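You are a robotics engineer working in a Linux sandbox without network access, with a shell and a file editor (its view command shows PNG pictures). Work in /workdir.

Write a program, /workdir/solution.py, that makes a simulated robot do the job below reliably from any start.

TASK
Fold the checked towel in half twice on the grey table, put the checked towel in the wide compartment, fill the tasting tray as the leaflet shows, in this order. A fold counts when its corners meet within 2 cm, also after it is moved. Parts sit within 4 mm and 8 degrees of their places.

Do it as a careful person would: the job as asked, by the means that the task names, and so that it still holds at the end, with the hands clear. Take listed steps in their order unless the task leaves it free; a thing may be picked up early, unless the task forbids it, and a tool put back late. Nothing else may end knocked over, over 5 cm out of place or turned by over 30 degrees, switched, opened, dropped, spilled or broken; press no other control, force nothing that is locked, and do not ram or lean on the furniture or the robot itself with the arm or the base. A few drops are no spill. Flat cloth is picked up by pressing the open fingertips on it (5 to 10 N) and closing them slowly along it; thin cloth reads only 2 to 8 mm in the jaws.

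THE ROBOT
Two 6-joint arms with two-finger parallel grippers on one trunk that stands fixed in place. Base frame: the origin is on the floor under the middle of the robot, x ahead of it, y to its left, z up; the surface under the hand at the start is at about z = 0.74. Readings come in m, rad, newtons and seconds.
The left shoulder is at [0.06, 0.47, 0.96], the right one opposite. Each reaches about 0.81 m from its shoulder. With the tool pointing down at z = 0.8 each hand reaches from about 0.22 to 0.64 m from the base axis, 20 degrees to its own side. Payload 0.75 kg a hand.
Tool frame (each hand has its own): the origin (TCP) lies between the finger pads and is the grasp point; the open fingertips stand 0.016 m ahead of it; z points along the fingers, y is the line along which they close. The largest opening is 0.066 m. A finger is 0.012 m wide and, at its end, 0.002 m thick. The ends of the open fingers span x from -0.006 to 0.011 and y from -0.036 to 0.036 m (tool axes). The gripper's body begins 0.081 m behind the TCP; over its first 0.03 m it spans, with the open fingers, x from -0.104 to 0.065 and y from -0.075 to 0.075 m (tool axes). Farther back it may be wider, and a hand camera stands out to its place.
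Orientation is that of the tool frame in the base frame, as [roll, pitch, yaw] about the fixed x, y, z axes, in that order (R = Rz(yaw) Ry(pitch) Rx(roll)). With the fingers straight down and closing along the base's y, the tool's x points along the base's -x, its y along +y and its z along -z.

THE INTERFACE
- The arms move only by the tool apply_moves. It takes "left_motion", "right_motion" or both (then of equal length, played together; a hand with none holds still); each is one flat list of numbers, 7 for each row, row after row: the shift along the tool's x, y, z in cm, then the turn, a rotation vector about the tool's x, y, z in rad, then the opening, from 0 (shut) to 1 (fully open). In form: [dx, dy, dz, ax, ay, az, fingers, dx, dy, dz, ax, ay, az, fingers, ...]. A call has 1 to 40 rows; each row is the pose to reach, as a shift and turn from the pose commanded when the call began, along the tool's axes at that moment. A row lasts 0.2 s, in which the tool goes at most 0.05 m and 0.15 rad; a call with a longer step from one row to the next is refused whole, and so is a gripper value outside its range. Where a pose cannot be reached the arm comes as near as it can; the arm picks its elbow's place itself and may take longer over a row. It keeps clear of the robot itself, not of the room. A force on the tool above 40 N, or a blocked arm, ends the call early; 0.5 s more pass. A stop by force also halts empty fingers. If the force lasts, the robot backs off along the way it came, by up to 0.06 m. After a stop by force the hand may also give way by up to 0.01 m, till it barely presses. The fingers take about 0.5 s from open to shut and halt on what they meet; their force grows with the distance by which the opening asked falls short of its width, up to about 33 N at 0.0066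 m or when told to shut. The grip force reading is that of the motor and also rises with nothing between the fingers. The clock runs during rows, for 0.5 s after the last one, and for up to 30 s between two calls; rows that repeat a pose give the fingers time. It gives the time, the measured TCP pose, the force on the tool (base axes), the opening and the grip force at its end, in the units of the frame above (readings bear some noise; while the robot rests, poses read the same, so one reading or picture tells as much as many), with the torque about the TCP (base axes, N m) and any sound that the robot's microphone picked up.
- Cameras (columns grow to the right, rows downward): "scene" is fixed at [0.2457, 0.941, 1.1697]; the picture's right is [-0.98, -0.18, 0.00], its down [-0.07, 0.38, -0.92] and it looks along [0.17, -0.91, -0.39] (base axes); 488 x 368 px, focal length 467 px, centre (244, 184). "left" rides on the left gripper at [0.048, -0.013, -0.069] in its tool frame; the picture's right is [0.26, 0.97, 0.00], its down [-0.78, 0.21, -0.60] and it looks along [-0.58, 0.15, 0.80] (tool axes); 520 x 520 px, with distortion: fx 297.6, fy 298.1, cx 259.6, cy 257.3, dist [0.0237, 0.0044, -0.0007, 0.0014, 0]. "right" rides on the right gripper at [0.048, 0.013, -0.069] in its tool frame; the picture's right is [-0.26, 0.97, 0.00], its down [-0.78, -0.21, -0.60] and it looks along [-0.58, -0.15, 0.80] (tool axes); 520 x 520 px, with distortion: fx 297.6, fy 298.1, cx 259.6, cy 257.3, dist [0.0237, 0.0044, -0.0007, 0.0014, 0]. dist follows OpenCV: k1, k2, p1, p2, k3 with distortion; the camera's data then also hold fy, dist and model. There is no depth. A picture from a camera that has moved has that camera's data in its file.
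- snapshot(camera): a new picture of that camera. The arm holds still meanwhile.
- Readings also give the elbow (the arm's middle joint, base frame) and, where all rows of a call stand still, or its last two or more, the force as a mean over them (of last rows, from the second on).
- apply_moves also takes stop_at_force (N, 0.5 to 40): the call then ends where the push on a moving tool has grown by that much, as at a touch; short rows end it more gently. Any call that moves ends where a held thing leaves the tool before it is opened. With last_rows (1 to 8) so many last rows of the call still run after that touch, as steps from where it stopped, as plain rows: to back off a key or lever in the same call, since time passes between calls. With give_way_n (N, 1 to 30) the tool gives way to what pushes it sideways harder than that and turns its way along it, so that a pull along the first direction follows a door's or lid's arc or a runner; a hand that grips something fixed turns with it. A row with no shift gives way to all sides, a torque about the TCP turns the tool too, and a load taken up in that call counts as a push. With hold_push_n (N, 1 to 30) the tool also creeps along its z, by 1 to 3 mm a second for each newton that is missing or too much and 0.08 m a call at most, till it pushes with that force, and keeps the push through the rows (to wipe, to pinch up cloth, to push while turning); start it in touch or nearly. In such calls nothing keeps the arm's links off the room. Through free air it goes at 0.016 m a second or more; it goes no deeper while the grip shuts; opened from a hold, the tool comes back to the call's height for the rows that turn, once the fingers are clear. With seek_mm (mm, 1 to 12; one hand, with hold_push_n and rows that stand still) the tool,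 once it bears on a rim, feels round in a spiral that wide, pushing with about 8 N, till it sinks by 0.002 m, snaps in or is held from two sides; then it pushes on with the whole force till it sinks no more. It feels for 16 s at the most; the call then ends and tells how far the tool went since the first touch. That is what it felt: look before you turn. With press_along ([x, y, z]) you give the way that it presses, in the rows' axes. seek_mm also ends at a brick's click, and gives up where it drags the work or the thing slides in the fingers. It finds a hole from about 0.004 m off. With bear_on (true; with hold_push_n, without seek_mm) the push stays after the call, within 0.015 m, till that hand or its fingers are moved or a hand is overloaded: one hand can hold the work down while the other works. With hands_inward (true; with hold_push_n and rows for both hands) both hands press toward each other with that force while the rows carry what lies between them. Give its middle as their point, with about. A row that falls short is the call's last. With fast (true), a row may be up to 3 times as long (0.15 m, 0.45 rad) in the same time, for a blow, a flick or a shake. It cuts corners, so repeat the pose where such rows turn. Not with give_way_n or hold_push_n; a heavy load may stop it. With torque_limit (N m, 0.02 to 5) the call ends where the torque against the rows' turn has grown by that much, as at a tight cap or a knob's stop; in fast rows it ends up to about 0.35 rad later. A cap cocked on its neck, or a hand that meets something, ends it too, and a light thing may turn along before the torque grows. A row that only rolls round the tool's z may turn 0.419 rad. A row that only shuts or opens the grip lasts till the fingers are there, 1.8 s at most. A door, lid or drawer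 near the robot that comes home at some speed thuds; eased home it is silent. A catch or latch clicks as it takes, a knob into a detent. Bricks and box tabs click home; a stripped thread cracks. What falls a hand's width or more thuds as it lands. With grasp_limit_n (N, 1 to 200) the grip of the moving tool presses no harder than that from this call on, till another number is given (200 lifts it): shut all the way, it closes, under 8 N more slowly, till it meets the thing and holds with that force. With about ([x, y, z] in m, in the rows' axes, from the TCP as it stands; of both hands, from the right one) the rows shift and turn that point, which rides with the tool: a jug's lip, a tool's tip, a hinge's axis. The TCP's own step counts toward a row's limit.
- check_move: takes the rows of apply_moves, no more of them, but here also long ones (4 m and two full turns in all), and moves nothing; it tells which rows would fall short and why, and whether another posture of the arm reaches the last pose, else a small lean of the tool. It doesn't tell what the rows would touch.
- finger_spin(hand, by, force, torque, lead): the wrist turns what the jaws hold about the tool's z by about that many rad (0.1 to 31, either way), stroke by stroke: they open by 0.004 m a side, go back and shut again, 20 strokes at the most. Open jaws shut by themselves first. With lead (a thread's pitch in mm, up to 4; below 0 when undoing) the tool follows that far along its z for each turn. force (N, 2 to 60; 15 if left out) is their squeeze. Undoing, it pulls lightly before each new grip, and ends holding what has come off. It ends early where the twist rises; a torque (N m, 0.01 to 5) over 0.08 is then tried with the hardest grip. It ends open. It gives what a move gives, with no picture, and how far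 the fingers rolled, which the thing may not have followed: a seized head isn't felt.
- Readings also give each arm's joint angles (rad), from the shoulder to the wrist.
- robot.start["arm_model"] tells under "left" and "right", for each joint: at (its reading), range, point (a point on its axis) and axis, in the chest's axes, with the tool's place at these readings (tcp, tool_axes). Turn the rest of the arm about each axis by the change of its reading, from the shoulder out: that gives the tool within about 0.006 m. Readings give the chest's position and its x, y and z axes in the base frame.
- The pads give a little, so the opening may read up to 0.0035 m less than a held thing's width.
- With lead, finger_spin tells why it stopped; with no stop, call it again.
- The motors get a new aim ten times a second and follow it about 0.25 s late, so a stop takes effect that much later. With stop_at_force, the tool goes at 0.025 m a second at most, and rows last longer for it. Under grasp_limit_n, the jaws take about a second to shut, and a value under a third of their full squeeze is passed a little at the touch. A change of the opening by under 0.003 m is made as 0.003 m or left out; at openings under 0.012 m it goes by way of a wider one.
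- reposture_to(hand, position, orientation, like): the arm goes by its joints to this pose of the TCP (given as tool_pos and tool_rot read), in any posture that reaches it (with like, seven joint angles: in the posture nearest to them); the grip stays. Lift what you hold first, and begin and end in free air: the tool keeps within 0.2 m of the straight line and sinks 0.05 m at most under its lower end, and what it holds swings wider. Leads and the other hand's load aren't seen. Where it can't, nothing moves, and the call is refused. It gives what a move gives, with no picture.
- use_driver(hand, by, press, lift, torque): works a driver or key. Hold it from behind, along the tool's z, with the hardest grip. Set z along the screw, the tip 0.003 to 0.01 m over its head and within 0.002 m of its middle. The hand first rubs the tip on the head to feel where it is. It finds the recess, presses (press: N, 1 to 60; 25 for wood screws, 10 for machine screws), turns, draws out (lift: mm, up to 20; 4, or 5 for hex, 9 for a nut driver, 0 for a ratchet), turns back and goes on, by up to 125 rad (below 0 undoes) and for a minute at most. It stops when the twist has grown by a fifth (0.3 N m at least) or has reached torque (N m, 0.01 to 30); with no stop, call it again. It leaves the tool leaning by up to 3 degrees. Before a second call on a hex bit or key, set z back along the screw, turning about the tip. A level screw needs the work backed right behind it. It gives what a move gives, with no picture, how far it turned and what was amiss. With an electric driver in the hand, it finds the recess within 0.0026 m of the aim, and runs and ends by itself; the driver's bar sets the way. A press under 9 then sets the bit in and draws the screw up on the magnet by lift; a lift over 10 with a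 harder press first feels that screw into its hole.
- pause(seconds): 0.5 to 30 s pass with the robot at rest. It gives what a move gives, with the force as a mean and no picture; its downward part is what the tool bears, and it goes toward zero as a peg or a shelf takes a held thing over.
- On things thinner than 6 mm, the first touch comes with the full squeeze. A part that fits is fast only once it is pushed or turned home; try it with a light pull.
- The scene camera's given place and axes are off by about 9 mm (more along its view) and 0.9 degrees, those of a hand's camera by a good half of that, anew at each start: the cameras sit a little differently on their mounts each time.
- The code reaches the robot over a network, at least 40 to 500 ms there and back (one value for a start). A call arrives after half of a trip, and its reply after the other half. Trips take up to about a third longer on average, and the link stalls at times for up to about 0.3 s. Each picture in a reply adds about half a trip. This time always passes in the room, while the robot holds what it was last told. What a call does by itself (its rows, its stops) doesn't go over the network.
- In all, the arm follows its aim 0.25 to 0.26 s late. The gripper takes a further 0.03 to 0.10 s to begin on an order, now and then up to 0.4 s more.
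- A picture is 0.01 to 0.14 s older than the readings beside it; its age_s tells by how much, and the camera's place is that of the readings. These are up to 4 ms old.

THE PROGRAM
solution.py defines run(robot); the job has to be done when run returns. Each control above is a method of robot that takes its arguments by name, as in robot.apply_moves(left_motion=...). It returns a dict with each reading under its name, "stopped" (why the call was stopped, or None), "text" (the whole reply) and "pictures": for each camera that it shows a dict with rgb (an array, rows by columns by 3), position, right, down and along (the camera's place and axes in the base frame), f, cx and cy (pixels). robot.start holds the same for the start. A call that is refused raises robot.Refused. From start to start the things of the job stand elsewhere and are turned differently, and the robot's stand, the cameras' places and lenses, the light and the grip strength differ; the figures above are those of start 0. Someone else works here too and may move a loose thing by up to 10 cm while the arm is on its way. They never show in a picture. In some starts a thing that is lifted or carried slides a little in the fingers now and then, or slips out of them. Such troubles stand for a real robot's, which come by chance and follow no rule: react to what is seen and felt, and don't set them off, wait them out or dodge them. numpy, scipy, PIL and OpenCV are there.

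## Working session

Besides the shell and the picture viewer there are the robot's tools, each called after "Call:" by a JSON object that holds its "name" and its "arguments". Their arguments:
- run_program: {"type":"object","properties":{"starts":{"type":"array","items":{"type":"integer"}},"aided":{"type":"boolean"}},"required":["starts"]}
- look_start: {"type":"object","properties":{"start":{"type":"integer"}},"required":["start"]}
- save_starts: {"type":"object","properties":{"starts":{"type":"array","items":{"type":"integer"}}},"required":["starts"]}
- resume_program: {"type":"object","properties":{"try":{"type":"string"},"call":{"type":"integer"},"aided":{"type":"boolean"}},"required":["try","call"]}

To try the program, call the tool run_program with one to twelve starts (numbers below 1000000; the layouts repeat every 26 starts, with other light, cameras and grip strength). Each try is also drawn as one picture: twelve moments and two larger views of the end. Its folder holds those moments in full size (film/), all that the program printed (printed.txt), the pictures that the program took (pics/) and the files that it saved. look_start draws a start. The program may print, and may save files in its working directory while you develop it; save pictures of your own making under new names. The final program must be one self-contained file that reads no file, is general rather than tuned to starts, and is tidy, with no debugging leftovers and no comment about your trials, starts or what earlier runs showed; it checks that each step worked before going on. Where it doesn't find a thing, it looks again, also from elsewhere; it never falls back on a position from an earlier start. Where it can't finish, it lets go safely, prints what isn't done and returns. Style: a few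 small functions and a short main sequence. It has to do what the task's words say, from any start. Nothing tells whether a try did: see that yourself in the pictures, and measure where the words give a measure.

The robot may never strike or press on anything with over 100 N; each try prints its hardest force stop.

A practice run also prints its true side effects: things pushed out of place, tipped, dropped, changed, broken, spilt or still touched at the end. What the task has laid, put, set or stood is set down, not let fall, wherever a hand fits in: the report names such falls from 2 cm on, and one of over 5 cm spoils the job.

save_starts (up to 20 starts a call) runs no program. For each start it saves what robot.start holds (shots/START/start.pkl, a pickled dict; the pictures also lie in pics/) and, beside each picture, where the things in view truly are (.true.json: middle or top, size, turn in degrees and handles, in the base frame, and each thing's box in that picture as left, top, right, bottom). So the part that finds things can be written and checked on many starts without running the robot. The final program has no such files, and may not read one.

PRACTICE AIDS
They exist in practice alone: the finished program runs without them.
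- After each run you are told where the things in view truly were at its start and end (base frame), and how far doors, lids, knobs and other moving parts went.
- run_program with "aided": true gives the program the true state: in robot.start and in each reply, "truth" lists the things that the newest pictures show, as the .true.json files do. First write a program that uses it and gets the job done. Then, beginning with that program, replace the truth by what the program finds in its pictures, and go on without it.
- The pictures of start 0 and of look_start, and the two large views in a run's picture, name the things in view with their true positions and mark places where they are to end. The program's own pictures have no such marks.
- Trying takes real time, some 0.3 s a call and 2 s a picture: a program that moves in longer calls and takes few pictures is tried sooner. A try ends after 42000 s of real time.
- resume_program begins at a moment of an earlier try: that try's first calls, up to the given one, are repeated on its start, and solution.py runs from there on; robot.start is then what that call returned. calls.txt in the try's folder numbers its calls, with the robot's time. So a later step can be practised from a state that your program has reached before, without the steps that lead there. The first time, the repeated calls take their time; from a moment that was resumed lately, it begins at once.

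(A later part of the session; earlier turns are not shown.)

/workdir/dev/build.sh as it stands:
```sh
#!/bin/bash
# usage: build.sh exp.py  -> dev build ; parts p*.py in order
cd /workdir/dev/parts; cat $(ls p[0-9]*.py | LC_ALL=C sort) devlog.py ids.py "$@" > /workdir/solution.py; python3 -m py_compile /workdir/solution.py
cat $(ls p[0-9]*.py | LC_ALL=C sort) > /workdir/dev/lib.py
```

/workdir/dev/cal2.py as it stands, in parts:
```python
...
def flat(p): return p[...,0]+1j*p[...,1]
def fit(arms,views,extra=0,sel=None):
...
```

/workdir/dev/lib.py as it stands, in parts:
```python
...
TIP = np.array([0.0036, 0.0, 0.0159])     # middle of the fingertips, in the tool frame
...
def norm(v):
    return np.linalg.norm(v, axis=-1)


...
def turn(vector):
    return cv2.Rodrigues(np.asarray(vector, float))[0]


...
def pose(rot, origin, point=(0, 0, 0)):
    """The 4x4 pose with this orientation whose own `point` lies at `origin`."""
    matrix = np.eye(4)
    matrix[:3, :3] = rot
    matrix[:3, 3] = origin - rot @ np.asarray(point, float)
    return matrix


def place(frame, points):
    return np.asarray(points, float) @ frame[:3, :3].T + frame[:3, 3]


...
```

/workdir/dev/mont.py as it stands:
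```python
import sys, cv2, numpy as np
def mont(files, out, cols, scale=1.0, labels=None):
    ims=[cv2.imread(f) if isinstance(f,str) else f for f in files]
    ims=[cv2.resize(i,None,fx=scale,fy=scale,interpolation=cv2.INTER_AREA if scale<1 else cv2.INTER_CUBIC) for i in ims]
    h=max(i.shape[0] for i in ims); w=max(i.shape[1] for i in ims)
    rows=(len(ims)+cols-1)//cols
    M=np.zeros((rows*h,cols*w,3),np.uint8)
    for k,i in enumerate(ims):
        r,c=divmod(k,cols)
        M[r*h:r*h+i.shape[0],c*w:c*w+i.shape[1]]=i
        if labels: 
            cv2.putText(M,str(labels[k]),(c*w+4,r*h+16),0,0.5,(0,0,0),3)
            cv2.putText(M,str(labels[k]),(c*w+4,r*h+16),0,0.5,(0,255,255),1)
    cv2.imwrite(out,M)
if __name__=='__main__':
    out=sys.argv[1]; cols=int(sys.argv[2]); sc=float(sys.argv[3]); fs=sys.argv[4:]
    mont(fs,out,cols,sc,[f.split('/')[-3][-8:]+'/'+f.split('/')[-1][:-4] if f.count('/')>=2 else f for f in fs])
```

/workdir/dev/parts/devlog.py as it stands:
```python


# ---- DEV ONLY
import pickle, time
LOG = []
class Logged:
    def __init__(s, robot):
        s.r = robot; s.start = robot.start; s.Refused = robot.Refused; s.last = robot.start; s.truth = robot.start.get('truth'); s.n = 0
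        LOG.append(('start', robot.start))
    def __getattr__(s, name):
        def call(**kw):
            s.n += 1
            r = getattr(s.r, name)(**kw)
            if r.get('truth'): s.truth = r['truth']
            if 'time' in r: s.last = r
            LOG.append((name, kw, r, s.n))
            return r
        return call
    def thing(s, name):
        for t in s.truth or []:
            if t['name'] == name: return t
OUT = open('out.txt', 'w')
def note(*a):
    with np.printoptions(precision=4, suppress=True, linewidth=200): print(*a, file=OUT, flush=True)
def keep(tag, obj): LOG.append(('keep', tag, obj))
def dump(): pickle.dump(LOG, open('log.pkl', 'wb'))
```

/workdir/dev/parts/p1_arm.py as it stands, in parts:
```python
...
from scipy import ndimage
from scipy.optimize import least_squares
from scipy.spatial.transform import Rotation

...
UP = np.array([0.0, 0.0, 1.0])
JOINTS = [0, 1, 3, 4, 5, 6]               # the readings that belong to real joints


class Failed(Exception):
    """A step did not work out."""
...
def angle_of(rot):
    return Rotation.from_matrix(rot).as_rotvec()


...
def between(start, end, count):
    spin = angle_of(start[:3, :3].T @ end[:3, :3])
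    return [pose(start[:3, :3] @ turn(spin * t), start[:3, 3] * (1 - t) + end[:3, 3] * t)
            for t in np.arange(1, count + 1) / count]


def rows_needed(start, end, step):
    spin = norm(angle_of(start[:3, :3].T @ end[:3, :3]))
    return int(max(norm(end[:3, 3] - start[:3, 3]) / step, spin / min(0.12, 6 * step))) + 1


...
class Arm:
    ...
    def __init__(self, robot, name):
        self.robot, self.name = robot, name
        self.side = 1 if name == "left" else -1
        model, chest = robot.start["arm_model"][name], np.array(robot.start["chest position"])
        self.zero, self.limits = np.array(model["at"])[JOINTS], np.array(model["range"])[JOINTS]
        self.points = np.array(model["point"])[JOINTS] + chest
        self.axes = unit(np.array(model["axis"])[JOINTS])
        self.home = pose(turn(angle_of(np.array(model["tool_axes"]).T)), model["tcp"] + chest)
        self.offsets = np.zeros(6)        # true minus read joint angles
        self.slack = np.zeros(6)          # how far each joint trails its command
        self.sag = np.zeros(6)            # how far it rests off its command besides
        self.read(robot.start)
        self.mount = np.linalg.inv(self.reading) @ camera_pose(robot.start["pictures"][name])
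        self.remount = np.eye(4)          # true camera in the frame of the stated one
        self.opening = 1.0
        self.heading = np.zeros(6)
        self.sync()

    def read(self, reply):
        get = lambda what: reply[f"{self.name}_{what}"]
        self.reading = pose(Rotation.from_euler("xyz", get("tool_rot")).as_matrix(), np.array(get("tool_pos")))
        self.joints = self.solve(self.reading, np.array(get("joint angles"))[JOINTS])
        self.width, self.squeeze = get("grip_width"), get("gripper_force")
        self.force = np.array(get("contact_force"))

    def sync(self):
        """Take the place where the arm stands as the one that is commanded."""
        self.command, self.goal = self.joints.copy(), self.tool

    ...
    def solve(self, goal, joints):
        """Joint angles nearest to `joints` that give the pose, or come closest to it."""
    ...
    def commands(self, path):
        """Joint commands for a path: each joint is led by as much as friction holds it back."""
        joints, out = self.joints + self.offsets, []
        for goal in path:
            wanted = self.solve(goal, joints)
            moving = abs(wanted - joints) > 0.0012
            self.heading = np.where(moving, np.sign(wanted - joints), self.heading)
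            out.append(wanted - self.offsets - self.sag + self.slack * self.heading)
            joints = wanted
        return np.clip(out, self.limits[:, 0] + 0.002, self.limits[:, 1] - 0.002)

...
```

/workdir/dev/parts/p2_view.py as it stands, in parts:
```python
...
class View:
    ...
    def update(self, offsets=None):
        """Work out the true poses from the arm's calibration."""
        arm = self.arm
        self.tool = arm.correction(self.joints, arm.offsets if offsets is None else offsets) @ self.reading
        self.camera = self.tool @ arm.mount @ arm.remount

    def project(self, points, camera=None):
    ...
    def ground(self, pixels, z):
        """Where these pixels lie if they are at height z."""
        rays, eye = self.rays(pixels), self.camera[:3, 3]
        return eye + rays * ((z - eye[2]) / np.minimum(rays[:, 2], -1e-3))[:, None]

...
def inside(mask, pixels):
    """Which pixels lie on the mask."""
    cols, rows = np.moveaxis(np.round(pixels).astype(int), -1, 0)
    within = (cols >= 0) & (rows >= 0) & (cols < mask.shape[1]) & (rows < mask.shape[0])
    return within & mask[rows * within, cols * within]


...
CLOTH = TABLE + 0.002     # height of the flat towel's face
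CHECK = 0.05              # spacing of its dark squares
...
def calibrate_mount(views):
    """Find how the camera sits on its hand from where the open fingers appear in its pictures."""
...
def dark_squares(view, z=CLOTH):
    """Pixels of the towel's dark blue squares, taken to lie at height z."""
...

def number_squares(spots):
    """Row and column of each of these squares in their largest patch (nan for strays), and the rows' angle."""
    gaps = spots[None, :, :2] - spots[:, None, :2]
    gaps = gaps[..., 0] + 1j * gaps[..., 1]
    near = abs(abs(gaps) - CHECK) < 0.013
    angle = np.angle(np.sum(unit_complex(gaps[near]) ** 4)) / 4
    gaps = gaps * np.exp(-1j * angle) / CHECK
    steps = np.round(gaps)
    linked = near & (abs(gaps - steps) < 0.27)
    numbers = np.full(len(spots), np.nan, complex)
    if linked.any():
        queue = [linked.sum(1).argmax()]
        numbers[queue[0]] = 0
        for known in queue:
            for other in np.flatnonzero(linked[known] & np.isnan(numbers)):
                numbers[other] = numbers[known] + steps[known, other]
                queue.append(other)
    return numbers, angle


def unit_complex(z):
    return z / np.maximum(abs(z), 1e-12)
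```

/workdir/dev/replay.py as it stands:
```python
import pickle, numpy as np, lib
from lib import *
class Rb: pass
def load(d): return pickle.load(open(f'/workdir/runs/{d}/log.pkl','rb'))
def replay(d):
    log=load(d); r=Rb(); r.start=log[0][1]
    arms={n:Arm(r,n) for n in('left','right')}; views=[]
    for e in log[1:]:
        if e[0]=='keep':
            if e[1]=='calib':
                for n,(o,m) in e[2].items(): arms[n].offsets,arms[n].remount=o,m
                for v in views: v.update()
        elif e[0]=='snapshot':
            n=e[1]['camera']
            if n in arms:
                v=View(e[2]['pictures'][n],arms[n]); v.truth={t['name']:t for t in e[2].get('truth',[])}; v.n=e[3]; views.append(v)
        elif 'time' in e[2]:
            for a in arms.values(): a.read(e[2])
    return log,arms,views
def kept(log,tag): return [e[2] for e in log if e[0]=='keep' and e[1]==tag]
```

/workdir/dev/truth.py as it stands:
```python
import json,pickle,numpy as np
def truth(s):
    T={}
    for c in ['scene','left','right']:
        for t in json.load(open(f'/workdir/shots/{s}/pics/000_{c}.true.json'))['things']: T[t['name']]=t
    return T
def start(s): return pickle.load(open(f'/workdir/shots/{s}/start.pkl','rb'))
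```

View /workdir/dev/m.png

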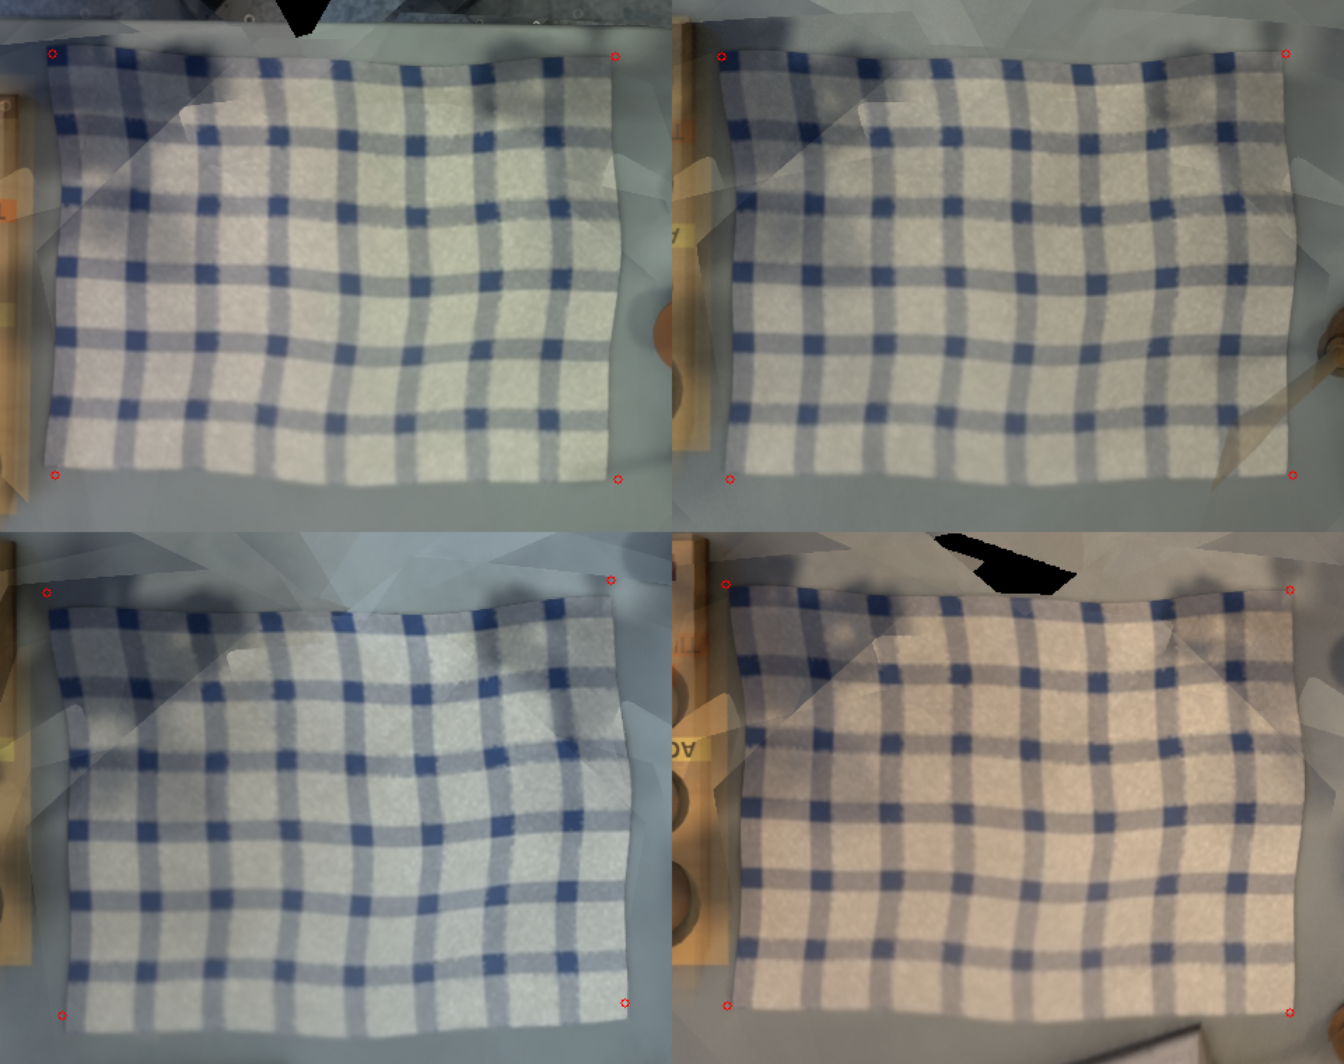

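```bash
cd /workdir/dev; cat > cal4.py <<'EOF'
from cal2 import *
def gravity(a,q):
    # torques of rough point masses about each joint
    frame=np.eye(4); ax=[];pt=[];fr=[]
    for axis,point,ch in zip(a.axes,a.points,q-a.zero):
        ax.append(frame[:3,:3]@axis); pt.append(place(frame,point)); frame=frame@pose(turn(axis*ch),point,point); fr.append(frame)
    T=frame@a.home
    wrist=place(T,[0,0,-.2]); el=pt[2]; sh=pt[1]
    masses=[(1,0.8,(sh+el)/2+.3*(el-sh)),(2,0.75,(el+wrist)/2),(5,0.75,place(T,[0.005,0,-.11]))]
    return np.array([sum(np.cross(p-pt[j],[0,0,-9.81*m])@ax[j] for k,m,p in masses if k>=j) for j in range(6)])
data=[]
for d in ['006_start0','006_start3','006_start5','006_start6']:
    arms,views=pickle.load(open(f'/tmp/{d}.pkl','rb'))
    fit(arms,views,1)
    J=kept(load(d),'joints')
    for a in arms.values():
        for v,j in zip([v for v in views if v.arm is a],J):
            v.head=np.sign(j[a.name][1]-j[a.name][0]); v.g=gravity(a,v.joints)
    G=[flat(v.ground(v.px2,CLOTH)) for v in views]
    ang=np.median([v.ang for v in views])
    org=[np.mean(g*np.exp(-1j*ang)/CHECK-v.num) for v,g in zip(views,G)]; rel=np.array(org)-org[0]
    num=np.concatenate([v.num+np.round(o) for v,o in zip(views,rel)])
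    keys,idx=np.unique(num,return_inverse=True); cnt=np.bincount(idx)
    rng=np.concatenate([norm(v.ground(v.px2,CLOTH)-v.camera[:3,3]) for v in views]); sig=0.0002+0.001*rng
    A=list(arms.values()); base={a:(a.remount.copy(),a.offsets.copy()) for a in A}
    print(d, 'torque range',np.ptp([v.g for v in views],axis=0))
    for mode in ('none','grav','gsign','head','all'):
        def r(p,raw=False):
            for k,a in enumerate(A):
                a.offsets=p[6*k:6*k+6]*np.radians([1,1,1,2,2,2])
                c=place(np.linalg.inv(a.mount@base[a][0]),TIP); a.remount=base[a][0]@pose(turn(p[12+3*k:15+3*k]*.005),c,c)
            for v in views:
                ex=0
                if mode in('grav','all'): ex=ex+np.radians(p[18:24]*[1,.5,.5,1,1,1])*v.g
                if mode in('gsign','all'): ex=ex+np.radians(p[24:30]*.3)*np.tanh(v.g/.05)
                if mode in('head','all'): ex=ex+np.radians(p[30:36]*.3)*v.head
                v.update(v.arm.offsets+ex)
            g=np.concatenate([flat(v.ground(v.px2,CLOTH)) for v in views])
            m=(np.bincount(idx,g.real)+1j*np.bincount(idx,g.imag))/cnt; e=g-m[idx]
            l=m-CHECK*np.exp(1j*(ang+p[36]*.1))*keys; l=l-l.mean()
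            if raw: return e,m
            e=e/sig;l=l/.004
            return np.r_[e.real,e.imag,l.real,l.imag,p]
        p=least_squares(r,np.zeros(37),loss='soft_l1',max_nfev=8).x
        e,m=r(p,True); c=flat(np.array(views[0].truth['checked towel']['own_corners']))
        k0=np.argmin(abs(m-c[0]))
        print('>>',d,mode,'rms %.2f med %.2f'%(np.sqrt(np.mean(abs(e)**2))*1000,np.median(abs(e))*1000),np.round((m[k0]-c[0])*1000,1),'g',p[18:24]*[1,.5,.5,1,1,1],'gs',p[24:30]*.3,'h',p[30:36]*.3)
EOF
python3 cal4.py | grep -E '>>|torque'
```

```text
006_start0 torque range [0.   2.69 0.75 0.28 0.45 0.  ]
>> 006_start0 none rms 0.67 med 0.53 (1.3+2j) g [0. 0. 0. 0. 0. 0.] gs [0. 0. 0. 0. 0. 0.] h [0. 0. 0. 0. 0. 0.]
>> 006_start0 grav rms 0.80 med 0.56 (1.6+2.1j) g [-0.   -0.    0.01 -0.02 -0.07 -0.  ] gs [0. 0. 0. 0. 0. 0.] h [0. 0. 0. 0. 0. 0.]
>> 006_start0 gsign rms 0.67 med 0.54 (1.7+2.1j) g [-0.  0. -0.  0. -0. -0.] gs [-0.   -0.03  0.02 -0.02  0.04 -0.  ] h [0. 0. 0. 0. 0. 0.]
>> 006_start0 head rms 0.71 med 0.53 (1.6+1.8j) g [ 0. -0. -0. -0.  0. -0.] gs [ 0.  0. -0.  0. -0. -0.] h [-0.01  0.    0.02 -0.01  0.01 -0.03]
>> 006_start0 all rms 1.03 med 0.71 (1.2+2.4j) g [ 0.   -0.02  0.03  0.01 -0.   -0.  ] gs [-0.   -0.    0.01  0.    0.01 -0.  ] h [-0.01  0.   -0.02 -0.    0.01 -0.02]
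006_start3 torque range [0.   2.58 0.59 0.29 0.49 0.  ]
>> 006_start3 none rms 0.50 med 0.37 (2.9+4.6j) g [0. 0. 0. 0. 0. 0.] gs [0. 0. 0. 0. 0. 0.] h [0. 0. 0. 0. 0. 0.]
>> 006_start3 grav rms 0.88 med 0.64 (3.9+4j) g [-0.    0.01 -0.1  -0.03 -0.03 -0.  ] gs [0. 0. 0. 0. 0. 0.] h [0. 0. 0. 0. 0. 0.]
>> 006_start3 gsign rms 0.49 med 0.36 (2.6+4.7j) g [-0. -0. -0. -0.  0. -0.] gs [ 0.   -0.02  0.   -0.02 -0.01 -0.17] h [0. 0. 0. 0. 0. 0.]
>> 006_start3 head rms 0.46 med 0.32 (3.5+4.4j) g [-0.  0.  0. -0. -0. -0.] gs [-0.  0. -0.  0.  0.  0.] h [ 0.02 -0.01  0.    0.01 -0.01 -0.01]
>> 006_start3 all rms 0.89 med 0.58 (4+3.7j) g [ 0.   -0.   -0.1   0.03 -0.01 -0.  ] gs [ 0.   -0.01 -0.   -0.   -0.01 -0.  ] h [ 0.03 -0.01 -0.01  0.01 -0.05 -0.05]
006_start5 torque range [0.   2.73 0.55 0.29 0.5  0.  ]
>> 006_start5 none rms 1.46 med 1.03 (17.9+7.1j) g [0. 0. 0. 0. 0. 0.] gs [0. 0. 0. 0. 0. 0.] h [0. 0. 0. 0. 0. 0.]
>> 006_start5 grav rms 1.17 med 0.92 (17.7+8.3j) g [ 0.   -0.04 -0.04  0.22  0.11 -0.  ] gs [0. 0. 0. 0. 0. 0.] h [0. 0. 0. 0. 0. 0.]
>> 006_start5 gsign rms 0.85 med 0.60 (18+8.3j) g [ 0. -0. -0.  0.  0. -0.] gs [ 0.    0.   -0.05  0.04 -0.01 -0.  ] h [0. 0. 0. 0. 0. 0.]
>> 006_start5 head rms 0.66 med 0.49 (17.8+9.3j) g [-0. -0. -0. -0.  0. -0.] gs [ 0. -0. -0. -0.  0. -0.] h [-0.   -0.02  0.01 -0.02  0.05  0.01]
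>> 006_start5 all rms 0.97 med 0.75 (17.7+8.7j) g [-0.    0.01  0.03  0.31 -0.06 -0.  ] gs [ 0.   -0.03 -0.03  0.03  0.03 -0.  ] h [ 0.01  0.    0.    0.02  0.07 -0.01]
006_start6 torque range [0.   1.73 0.46 0.23 0.39 0.  ]
>> 006_start6 none rms 0.63 med 0.48 (7.4+6.4j) g [0. 0. 0. 0. 0. 0.] gs [0. 0. 0. 0. 0. 0.] h [0. 0. 0. 0. 0. 0.]
>> 006_start6 grav rms 0.58 med 0.41 (7.8+6.5j) g [ 0.    0.01 -0.02 -0.07  0.13 -0.  ] gs [0. 0. 0. 0. 0. 0.] h [0. 0. 0. 0. 0. 0.]
>> 006_start6 gsign rms 0.63 med 0.47 (7.6+6.6j) g [ 0.  0. -0.  0.  0. -0.] gs [-0.   -0.   -0.02 -0.02  0.02 -0.  ] h [0. 0. 0. 0. 0. 0.]
>> 006_start6 head rms 0.64 med 0.45 (7+6.7j) g [-0.  0.  0. -0. -0. -0.] gs [-0.  0.  0. -0.  0.  0.] h [ 0.01  0.01 -0.01  0.01 -0.05  0.01]
>> 006_start6 all rms 1.10 med 0.69 (8.8+6.6j) g [-0.    0.01 -0.04 -0.02  0.06 -0.  ] gs [-0.   -0.   -0.01 -0.02  0.03 -0.  ] h [ 0.    0.01 -0.02  0.01 -0.03  0.  ]
```

```bash
cd /workdir/dev
python3 - <<'EOF'
import re
p='parts/p1_arm.py'; s=open(p).read()
s=s.replace('from scipy.optimize import least_squares\n','')
s=s.replace('''JOINTS = [0, 1, 3, 4, 5, 6]               # the readings that belong to real joints
''','''JOINTS = [0, 1, 3, 4, 5, 6]               # the readings that belong to real joints
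SLACK = np.radians([0.07, 0.55, 0.35, 0.14, 0.16, 0.16])    # how far friction holds each joint behind its command
SAG = np.radians([0, 0.34, 0, 0, 0.05, 0])                  # how far its weight takes it off besides
''')
s=s.replace('''        self.slack = np.zeros(6)          # how far each joint trails its command
        self.sag = np.zeros(6)            # how far it rests off its command besides
''','')
s=s.replace('''        self.heading = np.zeros(6)
        self.sync()
''','''        self.heading = np.zeros(6)        # the way each joint last went
        self.sync()
''')
s=s.replace('out.append(wanted - self.offsets - self.sag + self.slack * self.heading)','out.append(wanted - self.offsets - SAG + SLACK * self.heading)')
s=s.replace('''def rows_needed''','''def flat(points):
    """x and y as complex numbers."""
    return points[..., 0] + 1j * points[..., 1]


def best_fit(residuals, count, rounds):
    """Robust least squares, with residuals in units of their noise and the numbers in units of their spread."""
    numbers = np.zeros(count)
    for k in range(rounds):
        now = residuals(numbers)
        slopes = np.array([residuals(numbers + step) - now for step in 1e-4 * np.eye(count)]).T * 1e4
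        weights = 1 / (1 + (now / max(2.0, 30 * 0.4 ** k)) ** 2)
        numbers -= np.linalg.solve(slopes.T @ (slopes * weights[:, None]) + np.eye(count),
                                   slopes.T @ (now * weights) + numbers)
    return numbers, residuals(numbers)


def rows_needed''')
open(p,'w').write(s)
EOF
cat > parts/p1b_play.py <<'EOF'


def play(paths, openings=None, free=True, **options):
    """Move one or both arms along their paths; `openings` gives an arm's opening at the end, or for each row.

    `free` tells that the arms end in free air, where what they lag can be put down to friction alone.
    """
    count = max(len(path) for path in paths.values())
    plans = {}
    for arm, path in paths.items():
        wanted = (openings or {}).get(arm, arm.opening)
        grips = np.linspace(arm.opening, wanted, count + 1)[1:] if np.isscalar(wanted) else np.array(wanted)
        path = path + path[-1:] * (count - len(path))
        plans[arm] = path, arm.commands(path), np.clip(grips, 0, 1)
    for first in range(0, count, 40):
        part = slice(first, first + 40)
        rows = {f"{arm.name}_motion": arm.rows(commands[part], grips[part])
                for arm, (_, commands, grips) in plans.items()}
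        reply = arm.robot.apply_moves(**rows, **options)
        for arm, (path, commands, grips) in plans.items():
            arm.read(reply)
            arm.goal, arm.command, arm.opening = path[part][-1], commands[part][-1], float(grips[part][-1])
        if reply["stopped"]:
            for arm in plans:
                arm.sync()
            return reply
    for arm in plans if free else ():
        arm.command = arm.joints - SAG + SLACK * arm.heading
    return reply


def move(goals, openings=None, step=0.04, within=None, **options):
    """Take the arms to their poses together along straight lines, and correct until they are `within` so much."""
    count = max(rows_needed(arm.goal, goal, step) for arm, goal in goals.items())
    reply = play({arm: between(arm.goal, goal, count) + [goal] for arm, goal in goals.items()}, openings, **options)
    for _ in range(4 if within else 0):
        astray = {arm: [goal] * 2 for arm, goal in goals.items() if distance(arm.tool, goal) > within}
        if reply["stopped"] or not astray:
            break
        reply = play(astray)
    return reply
EOF
python3 - <<'EOF'
p='/workdir/dev/parts/p1_arm.py'; s=open(p).read()
s=s.replace('''def flat(points)''','''def distance(one, other):
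    """How far two poses are apart, with a turn counted at the end of a 10 cm lever."""
    return max(norm(one[:3, 3] - other[:3, 3]), 0.1 * norm(angle_of(one[:3, :3].T @ other[:3, :3])))


def flat(points)''')
open(p,'w').write(s)
p='/workdir/dev/parts/p2_view.py'; s=open(p).read()
i=s.index('def number_squares')
s=s[:i]+'''def number_squares(spots):
    """Row and column of each of these squares in their largest patch (nan for strays); all as complex numbers."""
    gaps = spots[None] - spots[:, None]
    near = abs(abs(gaps) - CHECK) < 0.013
    gaps = gaps * np.exp(-1j * np.angle(np.sum(gaps[near] ** 4)) / 4) / CHECK
    steps = np.round(gaps)
    linked = near & (abs(gaps - steps) < 0.3)
    numbers = np.full(len(spots), np.nan, complex)
    if linked.any():
        queue = [linked.sum(1).argmax()]
        numbers[queue[0]] = 0
        for known in queue:
            for other in np.flatnonzero(linked[known] & np.isnan(numbers)):
                numbers[other] = numbers[known] + steps[known, other]
                queue.append(other)
    return numbers


def means(values, groups):
    return (np.bincount(groups, values.real) + 1j * np.bincount(groups, values.imag)) / np.bincount(groups)


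def calibrate_joints(arms, views):
    """Find the joints' offsets that make all pictures agree on the flat towel's squares.

    Gives the squares' rows and columns, their places, and how often each was seen.
    """
    sightings = []
    for view in views:
        pixels = dark_squares(view)
        numbers = number_squares(flat(view.ground(pixels, CLOTH))) if len(pixels) > 5 else np.array([np.nan])
        if np.isfinite(numbers).sum() > 5:
            sightings.append((view, pixels[np.isfinite(numbers)], numbers[np.isfinite(numbers)]))
    if any(sum(view.arm is arm for view, _, _ in sightings) < 4 for arm in arms):
        raise Failed("the towel is not to be seen")
    mounts = [arm.remount for arm in arms]
    which = np.concatenate([np.full(len(pixels), k) for k, (_, pixels, _) in enumerate(sightings)])
    numbers = np.concatenate([numbers for _, _, numbers in sightings])

    def spots(guess):
        for arm, mount, nine in zip(arms, mounts, guess.reshape(-1, 9)):
            tips = place(np.linalg.inv(arm.mount @ mount), TIP)
            arm.offsets = nine[:6] * np.radians([1, 1, 1, 2, 2, 2])
            arm.remount = mount @ pose(turn(0.005 * nine[6:]), tips, tips)
        for view in views:
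            view.update()
        return np.concatenate([flat(view.ground(pixels, CLOTH)) for view, pixels, _ in sightings])

    def off_grid(places, numbers, groups):
        """How far squares lie off a regular grid that each group may shift; and that grid's step."""
        places, numbers = places - means(places, groups)[groups], numbers - means(numbers, groups)[groups]
        step = CHECK * np.exp(1j * np.angle(np.vdot(numbers, places)))
        return places - step * numbers, step

    guess, _ = best_fit(lambda guess: off_grid(spots(guess), numbers, which)[0].view(float) / 0.005, 9 * len(arms), 3)
    places = spots(guess)
    origins = means(places / off_grid(places, numbers, which)[1] - numbers, which)
    common = np.angle(np.exp(2j * np.pi * origins.view(float).reshape(-1, 2)).sum(0)).view(complex) / (2 * np.pi)
    keys, square = np.unique(numbers + np.round(origins - common)[which], return_inverse=True)
    noise = np.concatenate([0.0002 + 0.001 * norm(view.ground(pixels, CLOTH) - view.camera[:3, 3])
                            for view, pixels, _ in sightings])

    def residuals(guess):
        places = spots(guess)
        middles = means(places, square)
        return np.r_[(places - middles[square]) / noise,
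                     off_grid(middles, keys, np.zeros(len(keys), int))[0] / 0.005].view(float)

    guess, left = best_fit(residuals, 9 * len(arms), 7)
    if np.percentile(abs(left), 90) > 3:
        raise Failed("the pictures of the towel do not agree")
    return keys, means(spots(guess), square), np.bincount(square)
'''
open(p,'w').write(s)
EOF
./build.sh exp3.py; cat > cal5.py <<'EOF'
from replay import *
import time
np.set_printoptions(precision=2,suppress=True,linewidth=200)
for d in ['006_start0','006_start3','006_start5','006_start6']:
  for sel in (None,[0,1,3,4,6]):
    log,arms,views=replay(d); A=list(arms.values()); t=time.time()
    if sel: views=[v for a in A for k,v in enumerate([v for v in views if v.arm is a]) if k in sel]
    for a in A: calibrate_mount([v for v in views if v.arm is a])
    keys,m,cnt=calibrate_joints(A,views)
    c=flat(np.array(views[0].truth['checked towel']['own_corners'])); k0=np.argmin(abs(m-c[0]))
    print(d,len(keys),np.round((m[k0]-c[0])*1000,1),[np.degrees(a.offsets) for a in A],round(time.time()-t,1))
EOF
python3 cal5.py
```

```text
006_start0 49 (0.7+2.3j) [array([ 0.05, -0.46,  0.18,  2.86, -1.34,  0.54]), array([-0.13, -0.06,  0.21, -2.48,  2.39,  1.86])] 4.0
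006_start0 48 (1.5+2.7j) [array([-0.07, -0.6 ,  0.3 ,  2.86, -1.36,  0.53]), array([-0.01, -0.16,  0.35, -2.63,  2.11,  1.96])] 2.2
006_start3 50 (2.9+4.6j) [array([ 0.04, -0.1 , -0.19,  1.29,  0.25,  0.  ]), array([ 0.1 , -0.2 ,  0.16, -1.45,  1.62,  3.03])] 4.0
006_start3 49 (2.7+3.7j) [array([ 0.07, -0.31, -0.01,  1.3 ,  0.17,  0.06]), array([ 0.07, -0.38,  0.37, -1.48,  1.55,  2.93])] 2.3Traceback (most recent call last):
  File "/workdir/dev/cal5.py", line 9, in <module>
    keys,m,cnt=calibrate_joints(A,views)
               ~~~~~~~~~~~~~~~~^^^^^^^^^
  File "/workdir/dev/lib.py", line 515, in calibrate_joints
    raise Failed("the pictures of the towel do not agree")
lib.Failed: the pictures of the towel do not agree
```

```bash
cd /workdir/dev; cat > /tmp/dbg.py <<'EOF'
import sys; sys.path.insert(0,'/workdir/dev')
src=open('/workdir/dev/lib.py').read().replace("    keys, square = np.unique(","    print(np.round((origins-common-np.round(origins-common))*50)); print(guess)\n    keys, square = np.unique(").replace("    if np.percentile(abs(left), 90) > 3:","    print(np.percentile(abs(left),[50,75,90,95]))\n    if 0:")
import lib; exec(src,lib.__dict__)
exec(open('/workdir/dev/cal5.py').read().replace("['006_start0','006_start3','006_start5','006_start6']","['006_start5','006_start6']"))
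EOF
python3 /tmp/dbg.py
```

```text
[-3. +7.j  2. -4.j -3. +4.j -2. -6.j -0. +4.j -4. +4.j  3. -5.j -1. +0.j  2. -6.j -1. +3.j 15.+24.j -3. -4.j  4. +7.j -2. +4.j  1. -5.j -2. +5.j  4.-10.j -1. -1.j -1. +1.j]
[ 0.59 -0.14 -0.66  0.15 -0.4  -0.28  0.28 -0.03  0.03 -0.11 -0.25 -0.36 -0.55 -0.91  0.33 -1.34 -0.73 -0.48]
[0.65 1.17 7.   9.79]
006_start5 47 (18.1+9.3j) [array([-0.36,  0.11, -0.5 ,  0.43, -1.99, -1.34]), array([ 0.58, -0.31,  0.17, -1.1 , -3.73,  1.96])] 4.8
[-0.+7.j -0.+3.j -2.+3.j  2.-1.j -1.-5.j  0.-2.j -3.-4.j  1.-3.j  1.-3.j  2.+5.j]
[ 0.33 -0.23 -0.54  0.11 -0.48 -0.18  0.21  0.25  0.22  0.33 -0.53  0.08 -0.56 -1.34  0.47 -0.6  -0.24 -0.1 ]
[0.53 0.85 1.12 1.45]
006_start5 47 (17.8+9.8j) [array([-0.43,  0.14, -0.5 ,  0.5 , -1.88, -1.46]), array([ 0.58, -0.22,  0.14, -1.  , -3.68,  1.87])] 2.6
[-2.+4.j  2.-1.j -5.+3.j  0.-4.j -1.+1.j  5.-0.j -3.+2.j  3.-1.j -1.+2.j  3.-1.j -3.-7.j  3.+1.j -1.+4.j  4.-2.j -4.-2.j  0.+0.j]
[ 0.21 -0.39 -0.3   0.32  0.92 -1.18 -0.43 -0.3  -0.01  0.22 -0.18 -0.22 -0.37  0.05 -0.18 -0.37 -0.1  -0.1 ]
[0.34 0.67 1.1  1.4 ]
006_start6 50 (8+9.5j) [array([-0.52, -0.08, -0.06,  0.98,  0.41, -2.63]), array([ 0.42,  0.17, -0.46, -0.42, -0.16,  0.14])] 3.2
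[-1.+6.j  1.-2.j -2.+0.j  2.+0.j  1.+2.j  0.+2.j -4.-5.j  1.-1.j -0.-0.j  1.-1.j]
[ 0.37 -0.42 -0.23  0.47  0.87 -0.51 -0.5  -0.28 -0.11  0.37 -0.13 -0.05 -0.43 -0.07 -0.58 -0.68 -0.23 -0.28]
[0.26 0.48 0.82 1.02]
006_start6 48 (8.3+9.3j) [array([-0.53, -0.1 , -0.04,  0.99,  0.36, -2.67]), array([ 0.4 ,  0.12, -0.36, -0.42, -0.29,  0.08])] 2.5
```

```bash
cd /workdir/dev; python3 - <<'EOF'
p='/workdir/dev/parts/p2_view.py'; s=open(p).read()
s=s.replace("abs(gaps - steps) < 0.3)","abs(gaps - steps) < 0.25)")
old=s[s.index("    origins = means(places / off_grid"):s.index("    noise = np.concatenate")]
new='''    places /= off_grid(places, numbers, which)[1]
    origin = np.angle(np.exp(2j * np.pi * places.view(float).reshape(-1, 2)).sum(0)).view(complex) / (2 * np.pi)
    keys, square = np.unique(np.round(places - origin), return_inverse=True)
'''
s=s.replace(old,new)
open(p,'w').write(s)
EOF
cat > parts/p3_towel.py <<'EOF'


# ---------------------------------------------------------------- the towel

TOWEL = 0.30 + 0.40j      # its length away from the robot and across; places on it are complex numbers as well


def stripes_at(views, sheet, spots, across):
    """How much darker the towel is on these spots of its stripes than `across` from them."""
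    contrasts = []
    for view in views:
        clear = view.clear()
        trios = [view.project(np.c_[p.real, p.imag, np.full(len(p), CLOTH)])
                 for p in (sheet(spots + way * across) for way in (0, -1, 1))]
        seen = np.all([inside(clear, pixels) for pixels in trios], 0)
        on, one, other = (view.logs[tuple(np.round(pixels[seen]).astype(int).T[::-1])][:, 0] for pixels in trios)
        contrasts += list(np.minimum(one, other) - on)
    return np.median(contrasts) if contrasts else 0.0


def smooth_map(sources, targets, reach=0.07):
    """A smooth function through the plane that takes the sources to the targets."""
    def mapping(spots):
        out = []
        for spot in np.ravel(spots):
            gaps = sources - spot
            weights = 1 / (1 + (abs(gaps) / reach) ** 3)
            basis = np.c_[np.ones(len(gaps)), gaps.real, gaps.imag] * weights[:, None]
            out.append(np.linalg.lstsq(basis, targets * weights, rcond=None)[0][0])
        return np.reshape(out, np.shape(spots))
    return mapping


def map_towel(views, keys, places, counts):
    """A function from places on the flat towel (0 is its near right corner) to places on the table."""
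    size = np.round(TOWEL / CHECK)
    within = lambda first: ((keys - first).real >= 0) & ((keys - first).real < size.real) & \
                           ((keys - first).imag >= 0) & ((keys - first).imag < size.imag)
    first = max((a + 1j * b for a in set(keys.real) for b in set(keys.imag)), key=lambda f: counts[within(f)].sum())
    good = within(first)
    if len(set(keys[good].real)) < size.real or len(set(keys[good].imag)) < size.imag:
        raise Failed("only a part of the towel is to be seen")
    spots = (keys[good] - first) * CHECK
    sheet, margin = smooth_map(spots, places[good]), 0
    for along, across, length, count in ((1, 1j, TOWEL.real, size.imag), (1j, 1, TOWEL.imag, size.real)):
        row = across * CHECK * np.arange(1, count - 1)
        before, after = (stripes_at(views, sheet, row + along * beyond, across * CHECK / 2)
                         for beyond in (-CHECK / 2, length - CHECK / 2))
        margin += along * (0.007 if after > before else CHECK - 0.007)
    return smooth_map(spots + margin, places[good])
EOF
./build.sh exp3.py; cat >> cal5.py <<'EOF'
    sh=map_towel(views,keys,m,cnt); print('    corners',np.round((sh(np.array([0,.3,.3+.4j,.4j]))-c)*1000,1))
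EOF
python3 cal5.py
```

```text
006_start0 48 (0.7+2.3j) [array([ 0.05, -0.46,  0.18,  2.86, -1.34,  0.54]), array([-0.13, -0.06,  0.21, -2.48,  2.39,  1.86])] 5.1
    corners [-6.9-5.j  -6.7-7.1j -0.3-9.4j -1.8-2.9j]
006_start0 48 (1.5+2.7j) [array([-0.07, -0.6 ,  0.3 ,  2.86, -1.36,  0.53]), array([-0.01, -0.16,  0.35, -2.63,  2.11,  1.96])] 2.4
    corners [-6.1-4.6j -5.4-6.7j  0.4-8.j  -1.6-2.5j]
006_start3 50 (2.9+4.6j) [array([ 0.04, -0.1 , -0.19,  1.29,  0.25,  0.  ]), array([ 0.1 , -0.2 ,  0.16, -1.45,  1.62,  3.03])] 4.2
    corners [-4.6-2.9j -5. -3.j  -1.1-5.3j -3.7-2.2j]
006_start3 49 (2.7+3.7j) [array([ 0.07, -0.31, -0.01,  1.3 ,  0.17,  0.06]), array([ 0.07, -0.38,  0.37, -1.48,  1.55,  2.93])] 2.5
    corners [-4.8-3.8j -4.7-3.8j -1. -5.j  -4.6-2.6j]
006_start5 47 (18.2+9.3j) [array([-0.37,  0.11, -0.5 ,  0.43, -2.  , -1.33]), array([ 0.56, -0.32,  0.18, -1.09, -3.76,  1.95])] 4.1
    corners [10.9+1.6j 12.4+3.6j 12. +1.6j  9. +1.8j]
006_start5 47 (17.8+9.8j) [array([-0.43,  0.14, -0.5 ,  0.5 , -1.88, -1.46]), array([ 0.58, -0.22,  0.14, -1.  , -3.68,  1.87])] 2.4
    corners [10.5+2.1j 11.5+4.2j 11.2+2.3j  8.3+3.1j]
006_start6 50 (8+9.5j) [array([-0.52, -0.08, -0.06,  0.98,  0.41, -2.63]), array([ 0.42,  0.17, -0.46, -0.42, -0.16,  0.14])] 3.6
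    corners [ 0.5+2.1j  1.7+4.4j -0.8+1.7j -1.6+2.2j]
006_start6 48 (8.3+9.3j) [array([-0.53, -0.1 , -0.04,  0.99,  0.36, -2.67]), array([ 0.4 ,  0.12, -0.36, -0.42, -0.29,  0.08])] 2.3
    corners [ 0.8+1.9j  1.8+4.1j -0.3+1.4j -1.4+2.1j]
```

```bash
cd /workdir/dev; cat > geo.py <<'EOF'
from truth import *
import numpy as np
t=truth(0); print(list(t.keys()) if isinstance(t,dict) else [x['name'] for x in t])
for s in range(26):
    t=truth(s)
    if not isinstance(t,dict): t={x['name']:x for x in t}
    c=np.array(t['checked towel']['own_corners']); cen=c.mean(0)
    g=lambda n:[v for k,v in t.items() if n in k]
    P=lambda v: np.array(v.get('centre',v.get('top')))
    tr=P(g('tasting tray')[0]) if g('tasting tray') else [0,0]
    near=[]
    for k,v in t.items():
        if any(w in k for w in('jar','pot','lid','dipper')) and 'stand' not in k:
            p=P(v)
            dx=max(p[0]-c[2,0],c[3,0]-p[0],0); dy=max(p[1]-c[2:,1].max(),0)
            if np.hypot(dx,dy)<.13: near.append('%s(%+.0f,%+.0f)'%(k.split()[-1][:6],(p[0]-c[2,0])*1000,(p[1]-c[2,1])*1000))
    lf=g('leaflet')[0]
    print(s,'c %.3f %+.3f'%tuple(cen[:2]),'edge %.2f'%(tr[0]-.19),'trayL %+.3f'%(tr[1]+.148),'leaf %.2f %+.2f %s'%(*P(lf)[:2],lf.get('turn',lf.get('yaw_deg',''))),*near)
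print(lf)
EOF
python3 geo.py
```

```text
['checked towel', 'grey table', 'wide compartment', 'honey pot', 'honey dipper', 'pot lid', 'pale honey jar', 'amber honey jar', 'dark honey jar', 'tasting tray', 'dipper stand']Traceback (most recent call last):
  File "/workdir/dev/geo.py", line 17, in <module>
    lf=g('leaflet')[0]
       ~~~~~~~~~~~~^^^
IndexError: list index out of range
```

```bash
cd /workdir/dev; cat truth.py; python3 - <<'EOF'
import json,glob
for f in sorted(glob.glob('/workdir/shots/1/pics/*.true.json')):
    d=json.load(open(f)); d=d if isinstance(d,list) else d.get('things',d)
    print(f,[x['name'] for x in d])
from truth import *
for s in range(26):
    print(s,[k for k in truth(s) if k not in truth(0)],end=';')
print(truth(1))
EOF
```

```text
import json,pickle,numpy as np
def truth(s):
    T={}
    for c in ['scene','left','right']:
        for t in json.load(open(f'/workdir/shots/{s}/pics/000_{c}.true.json'))['things']: T[t['name']]=t
    return T
def start(s): return pickle.load(open(f'/workdir/shots/{s}/start.pkl','rb'))
/workdir/shots/1/pics/000_left.true.json ['checked towel', 'grey table', 'wide compartment', 'honey pot', 'honey dipper', 'pot lid', 'pale honey jar', 'amber honey jar', 'dark honey jar', 'tasting tray', 'folded teal t-shirt']
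/workdir/shots/1/pics/000_right.true.json ['checked towel', 'grey table', 'wide compartment', 'honey pot', 'honey dipper', 'pot lid', 'pale honey jar', 'amber honey jar', 'dark honey jar', 'tasting tray', 'folded teal t-shirt']
/workdir/shots/1/pics/000_scene.true.json ['checked towel', 'grey table', 'wide compartment', 'honey pot', 'honey dipper', 'pot lid', 'pale honey jar', 'amber honey jar', 'dark honey jar', 'tasting tray', 'folded teal t-shirt']
0 [];1 ['folded teal t-shirt'];2 ['folded teal t-shirt'];3 [];4 [];5 [];6 [];7 ['tray leaflet', 'folded teal t-shirt'];8 ['folded teal t-shirt'];9 [];10 [];11 ['tray leaflet'];12 [];13 ['folded teal t-shirt'];14 ['folded teal t-shirt', 'tray leaflet'];15 [];16 [];17 ['folded teal t-shirt'];18 ['tray leaflet'];19 [];20 ['folded teal t-shirt'];21 [];22 ['tray leaflet'];23 [];24 [];25 [];{'checked towel': {'name': 'checked towel', 'centre': [0.48, 0.02, 0.741], 'corners': [[0.328, -0.19, 0.741], [0.629, -0.183, 0.741], [0.625, 0.22, 0.741], [0.324, 0.213, 0.742]], 'top_z': 0.742, 'own_corners': [[0.328, -0.19, 0.741], [0.629, -0.183, 0.741], [0.625, 0.22, 0.741], [0.324, 0.213, 0.742]], 'lies_open': 1.0, 'box': [168, -12, 533, 299]}, 'grey table': {'name': 'grey table', 'top': [0.585, -0.05, 0.74], 'size': [1.34, 0.73], 'yaw': -90.0}, 'wide compartment': {'name': 'wide compartment', 'top': [0.41, -0.396, 0.748], 'size': [0.194, 0.27], 'yaw': -90.0}, 'honey pot': {'name': 'honey pot', 'centre': [0.614, 0.449, 0.77], 'size': [0.058, 0.058, 0.06], 'yaw': -18.0, 'tilt': 0, 'foot_top_z': [0.74, 0.8]}, 'honey dipper': {'name': 'honey dipper', 'centre': [0.644, 0.265, 0.803], 'size': [0.021, 0.021, 0.115], 'yaw': -70.0, 'tilt': 0, 'foot_top_z': [0.746, 0.861]}, 'pot lid': {'name': 'pot lid', 'centre': [0.452, 0.298, 0.753], 'size': [0.058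, 0.058, 0.026], 'yaw': -119.0, 'tilt': 0, 'foot_top_z': [0.74, 0.766]}, 'pale honey jar': {'name': 'pale honey jar', 'centre': [0.333, 0.37, 0.765], 'size': [0.044, 0.044, 0.051], 'yaw': 72.0, 'tilt': 0, 'foot_top_z': [0.74, 0.791]}, 'amber honey jar': {'name': 'amber honey jar', 'centre': [0.756, 0.31, 0.765], 'size': [0.044, 0.044, 0.051], 'yaw': 130.0, 'tilt': 0, 'foot_top_z': [0.74, 0.791]}, 'dark honey jar': {'name': 'dark honey jar', 'centre': [0.284, 0.282, 0.765], 'size': [0.044, 0.044, 0.051], 'yaw': 132.0, 'tilt': 0, 'foot_top_z': [0.74, 0.791]}, 'tasting tray': {'name': 'tasting tray', 'centre': [0.41, -0.355, 0.755], 'size': [0.296, 0.29, 0.03], 'yaw': -90.0, 'tilt': 0, 'foot_top_z': [0.74, 0.77], 'box': [-10, 19, 222, 289]}, 'folded teal t-shirt': {'name': 'folded teal t-shirt', 'centre': [0.44, 1.047, 0.771], 'size': [0.189, 0.229, 0.021], 'yaw': -89.0, 'tilt': 0, 'foot_top_z': [0.758, 0.783]}}
```

```bash
cd /workdir/dev; sed -i "s/lf=g('leaflet')\[0\]/lf=g('leaflet')/; s/'leaf %.2f %+.2f %s'%(\*P(lf)\[:2\],lf.get('turn',lf.get('yaw_deg',''))),//; /^print(lf)/d; /^t=truth(0)/d" geo.py; python3 geo.py
```

```text
0 c 0.383 +0.014 edge 0.22 trayL -0.207 dipper(-26,+86) jar(-210,+98) jar(-120,+76)
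1 c 0.477 +0.015 edge 0.22 trayL -0.207 dipper(+19,+45) lid(-173,+78) jar(-341,+62)
2 c 0.417 +0.026 edge 0.22 trayL -0.207 pot(-207,+78) dipper(+94,+5) jar(-89,+81)
3 c 0.485 +0.013 edge 0.27 trayL -0.207 dipper(-98,+52)
4 c 0.459 +0.018 edge 0.22 trayL -0.207 dipper(+57,-71) lid(-130,+95) jar(-220,+89)
5 c 0.511 -0.028 edge 0.27 trayL -0.257 dipper(+64,+20) lid(-199,+108) jar(-332,+61)
6 c 0.553 +0.008 edge 0.32 trayL -0.207 dipper(+13,+50) lid(-169,+98) jar(-254,+90)
7 c 0.382 +0.015 edge 0.22 trayL -0.207 dipper(+36,+70) jar(-260,+138)
8 c 0.377 +0.023 edge 0.22 trayL -0.207 jar(-26,+98) jar(-238,+112)
9 c 0.489 +0.021 edge 0.27 trayL -0.207 pot(-178,+78) dipper(+110,+10) lid(-78,+124)
10 c 0.449 +0.017 edge 0.22 trayL -0.207 dipper(+96,+9) lid(-202,+128) jar(-313,+86)
11 c 0.424 +0.013 edge 0.22 trayL -0.207 dipper(+8,+96) lid(-130,+79)
12 c 0.426 +0.012 edge 0.22 trayL -0.207 dipper(+70,-41) jar(-248,+109)
13 c 0.452 +0.013 edge -0.19 trayL +0.148 dipper(+34,+80) lid(-281,+78) jar(-75,+128)
14 c 0.467 +0.026 edge 0.27 trayL -0.207 dipper(+43,+40) lid(-113,+67) jar(-226,+68)
15 c 0.417 +0.026 edge 0.22 trayL -0.207 pot(-75,+66) dipper(+125,-77) lid(-242,+99)
16 c 0.417 +0.026 edge 0.22 trayL -0.207 pot(-237,+67) dipper(+99,-53) lid(-107,+94)
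17 c 0.481 -0.042 edge 0.27 trayL -0.257 dipper(+48,+25) lid(-108,+114) jar(-301,+110) jar(+54,+105)
18 c 0.442 +0.014 edge 0.22 trayL -0.207 dipper(+7,+93) jar(-179,+66) jar(-98,+84)
19 c 0.500 +0.017 edge -0.19 trayL +0.148 dipper(+54,-21) jar(-284,+53) jar(-186,+74)
20 c 0.444 +0.015 edge 0.22 trayL -0.207 dipper(-15,+72) jar(-190,+59)
21 c 0.485 +0.011 edge 0.27 trayL -0.207 pot(-139,+121) dipper(+29,-58) jar(-243,+85)
22 c 0.446 +0.022 edge 0.22 trayL -0.207 dipper(-54,+57) jar(-154,+82) jar(-320,+68)
23 c 0.450 +0.010 edge 0.22 trayL -0.207 pot(-211,+97) dipper(+32,+99) jar(+76,-37) jar(-94,+70) jar(-321,+90)
24 c 0.393 +0.019 edge 0.22 trayL -0.207 jar(-162,+79)
25 c 0.484 +0.012 edge 0.32 trayL -0.207 dipper(+62,+101) jar(-245,+109) jar(-39,+111)
```

```bash
cd /workdir/dev; ls ../runs/005_start0 ../runs/005_start0/film; python3 mont.py m.png 2 1.0 $(ls ../runs/005_start0/film/* | sed -n '4p;6p;8p;9p')
```

```text
../runs/005_start0:
calls.txt
film
film.png
log.pkl
pics
printed.txt
solution.py

../runs/005_start0/film:
00_0s.png
01_6s.png
02_6s.png
03_13s.png
04_16s.png
05_18s.png
06_18s.png
07_21s.png
08_26s.png
09_28s.png
10_28s.png
11_28s.png
```

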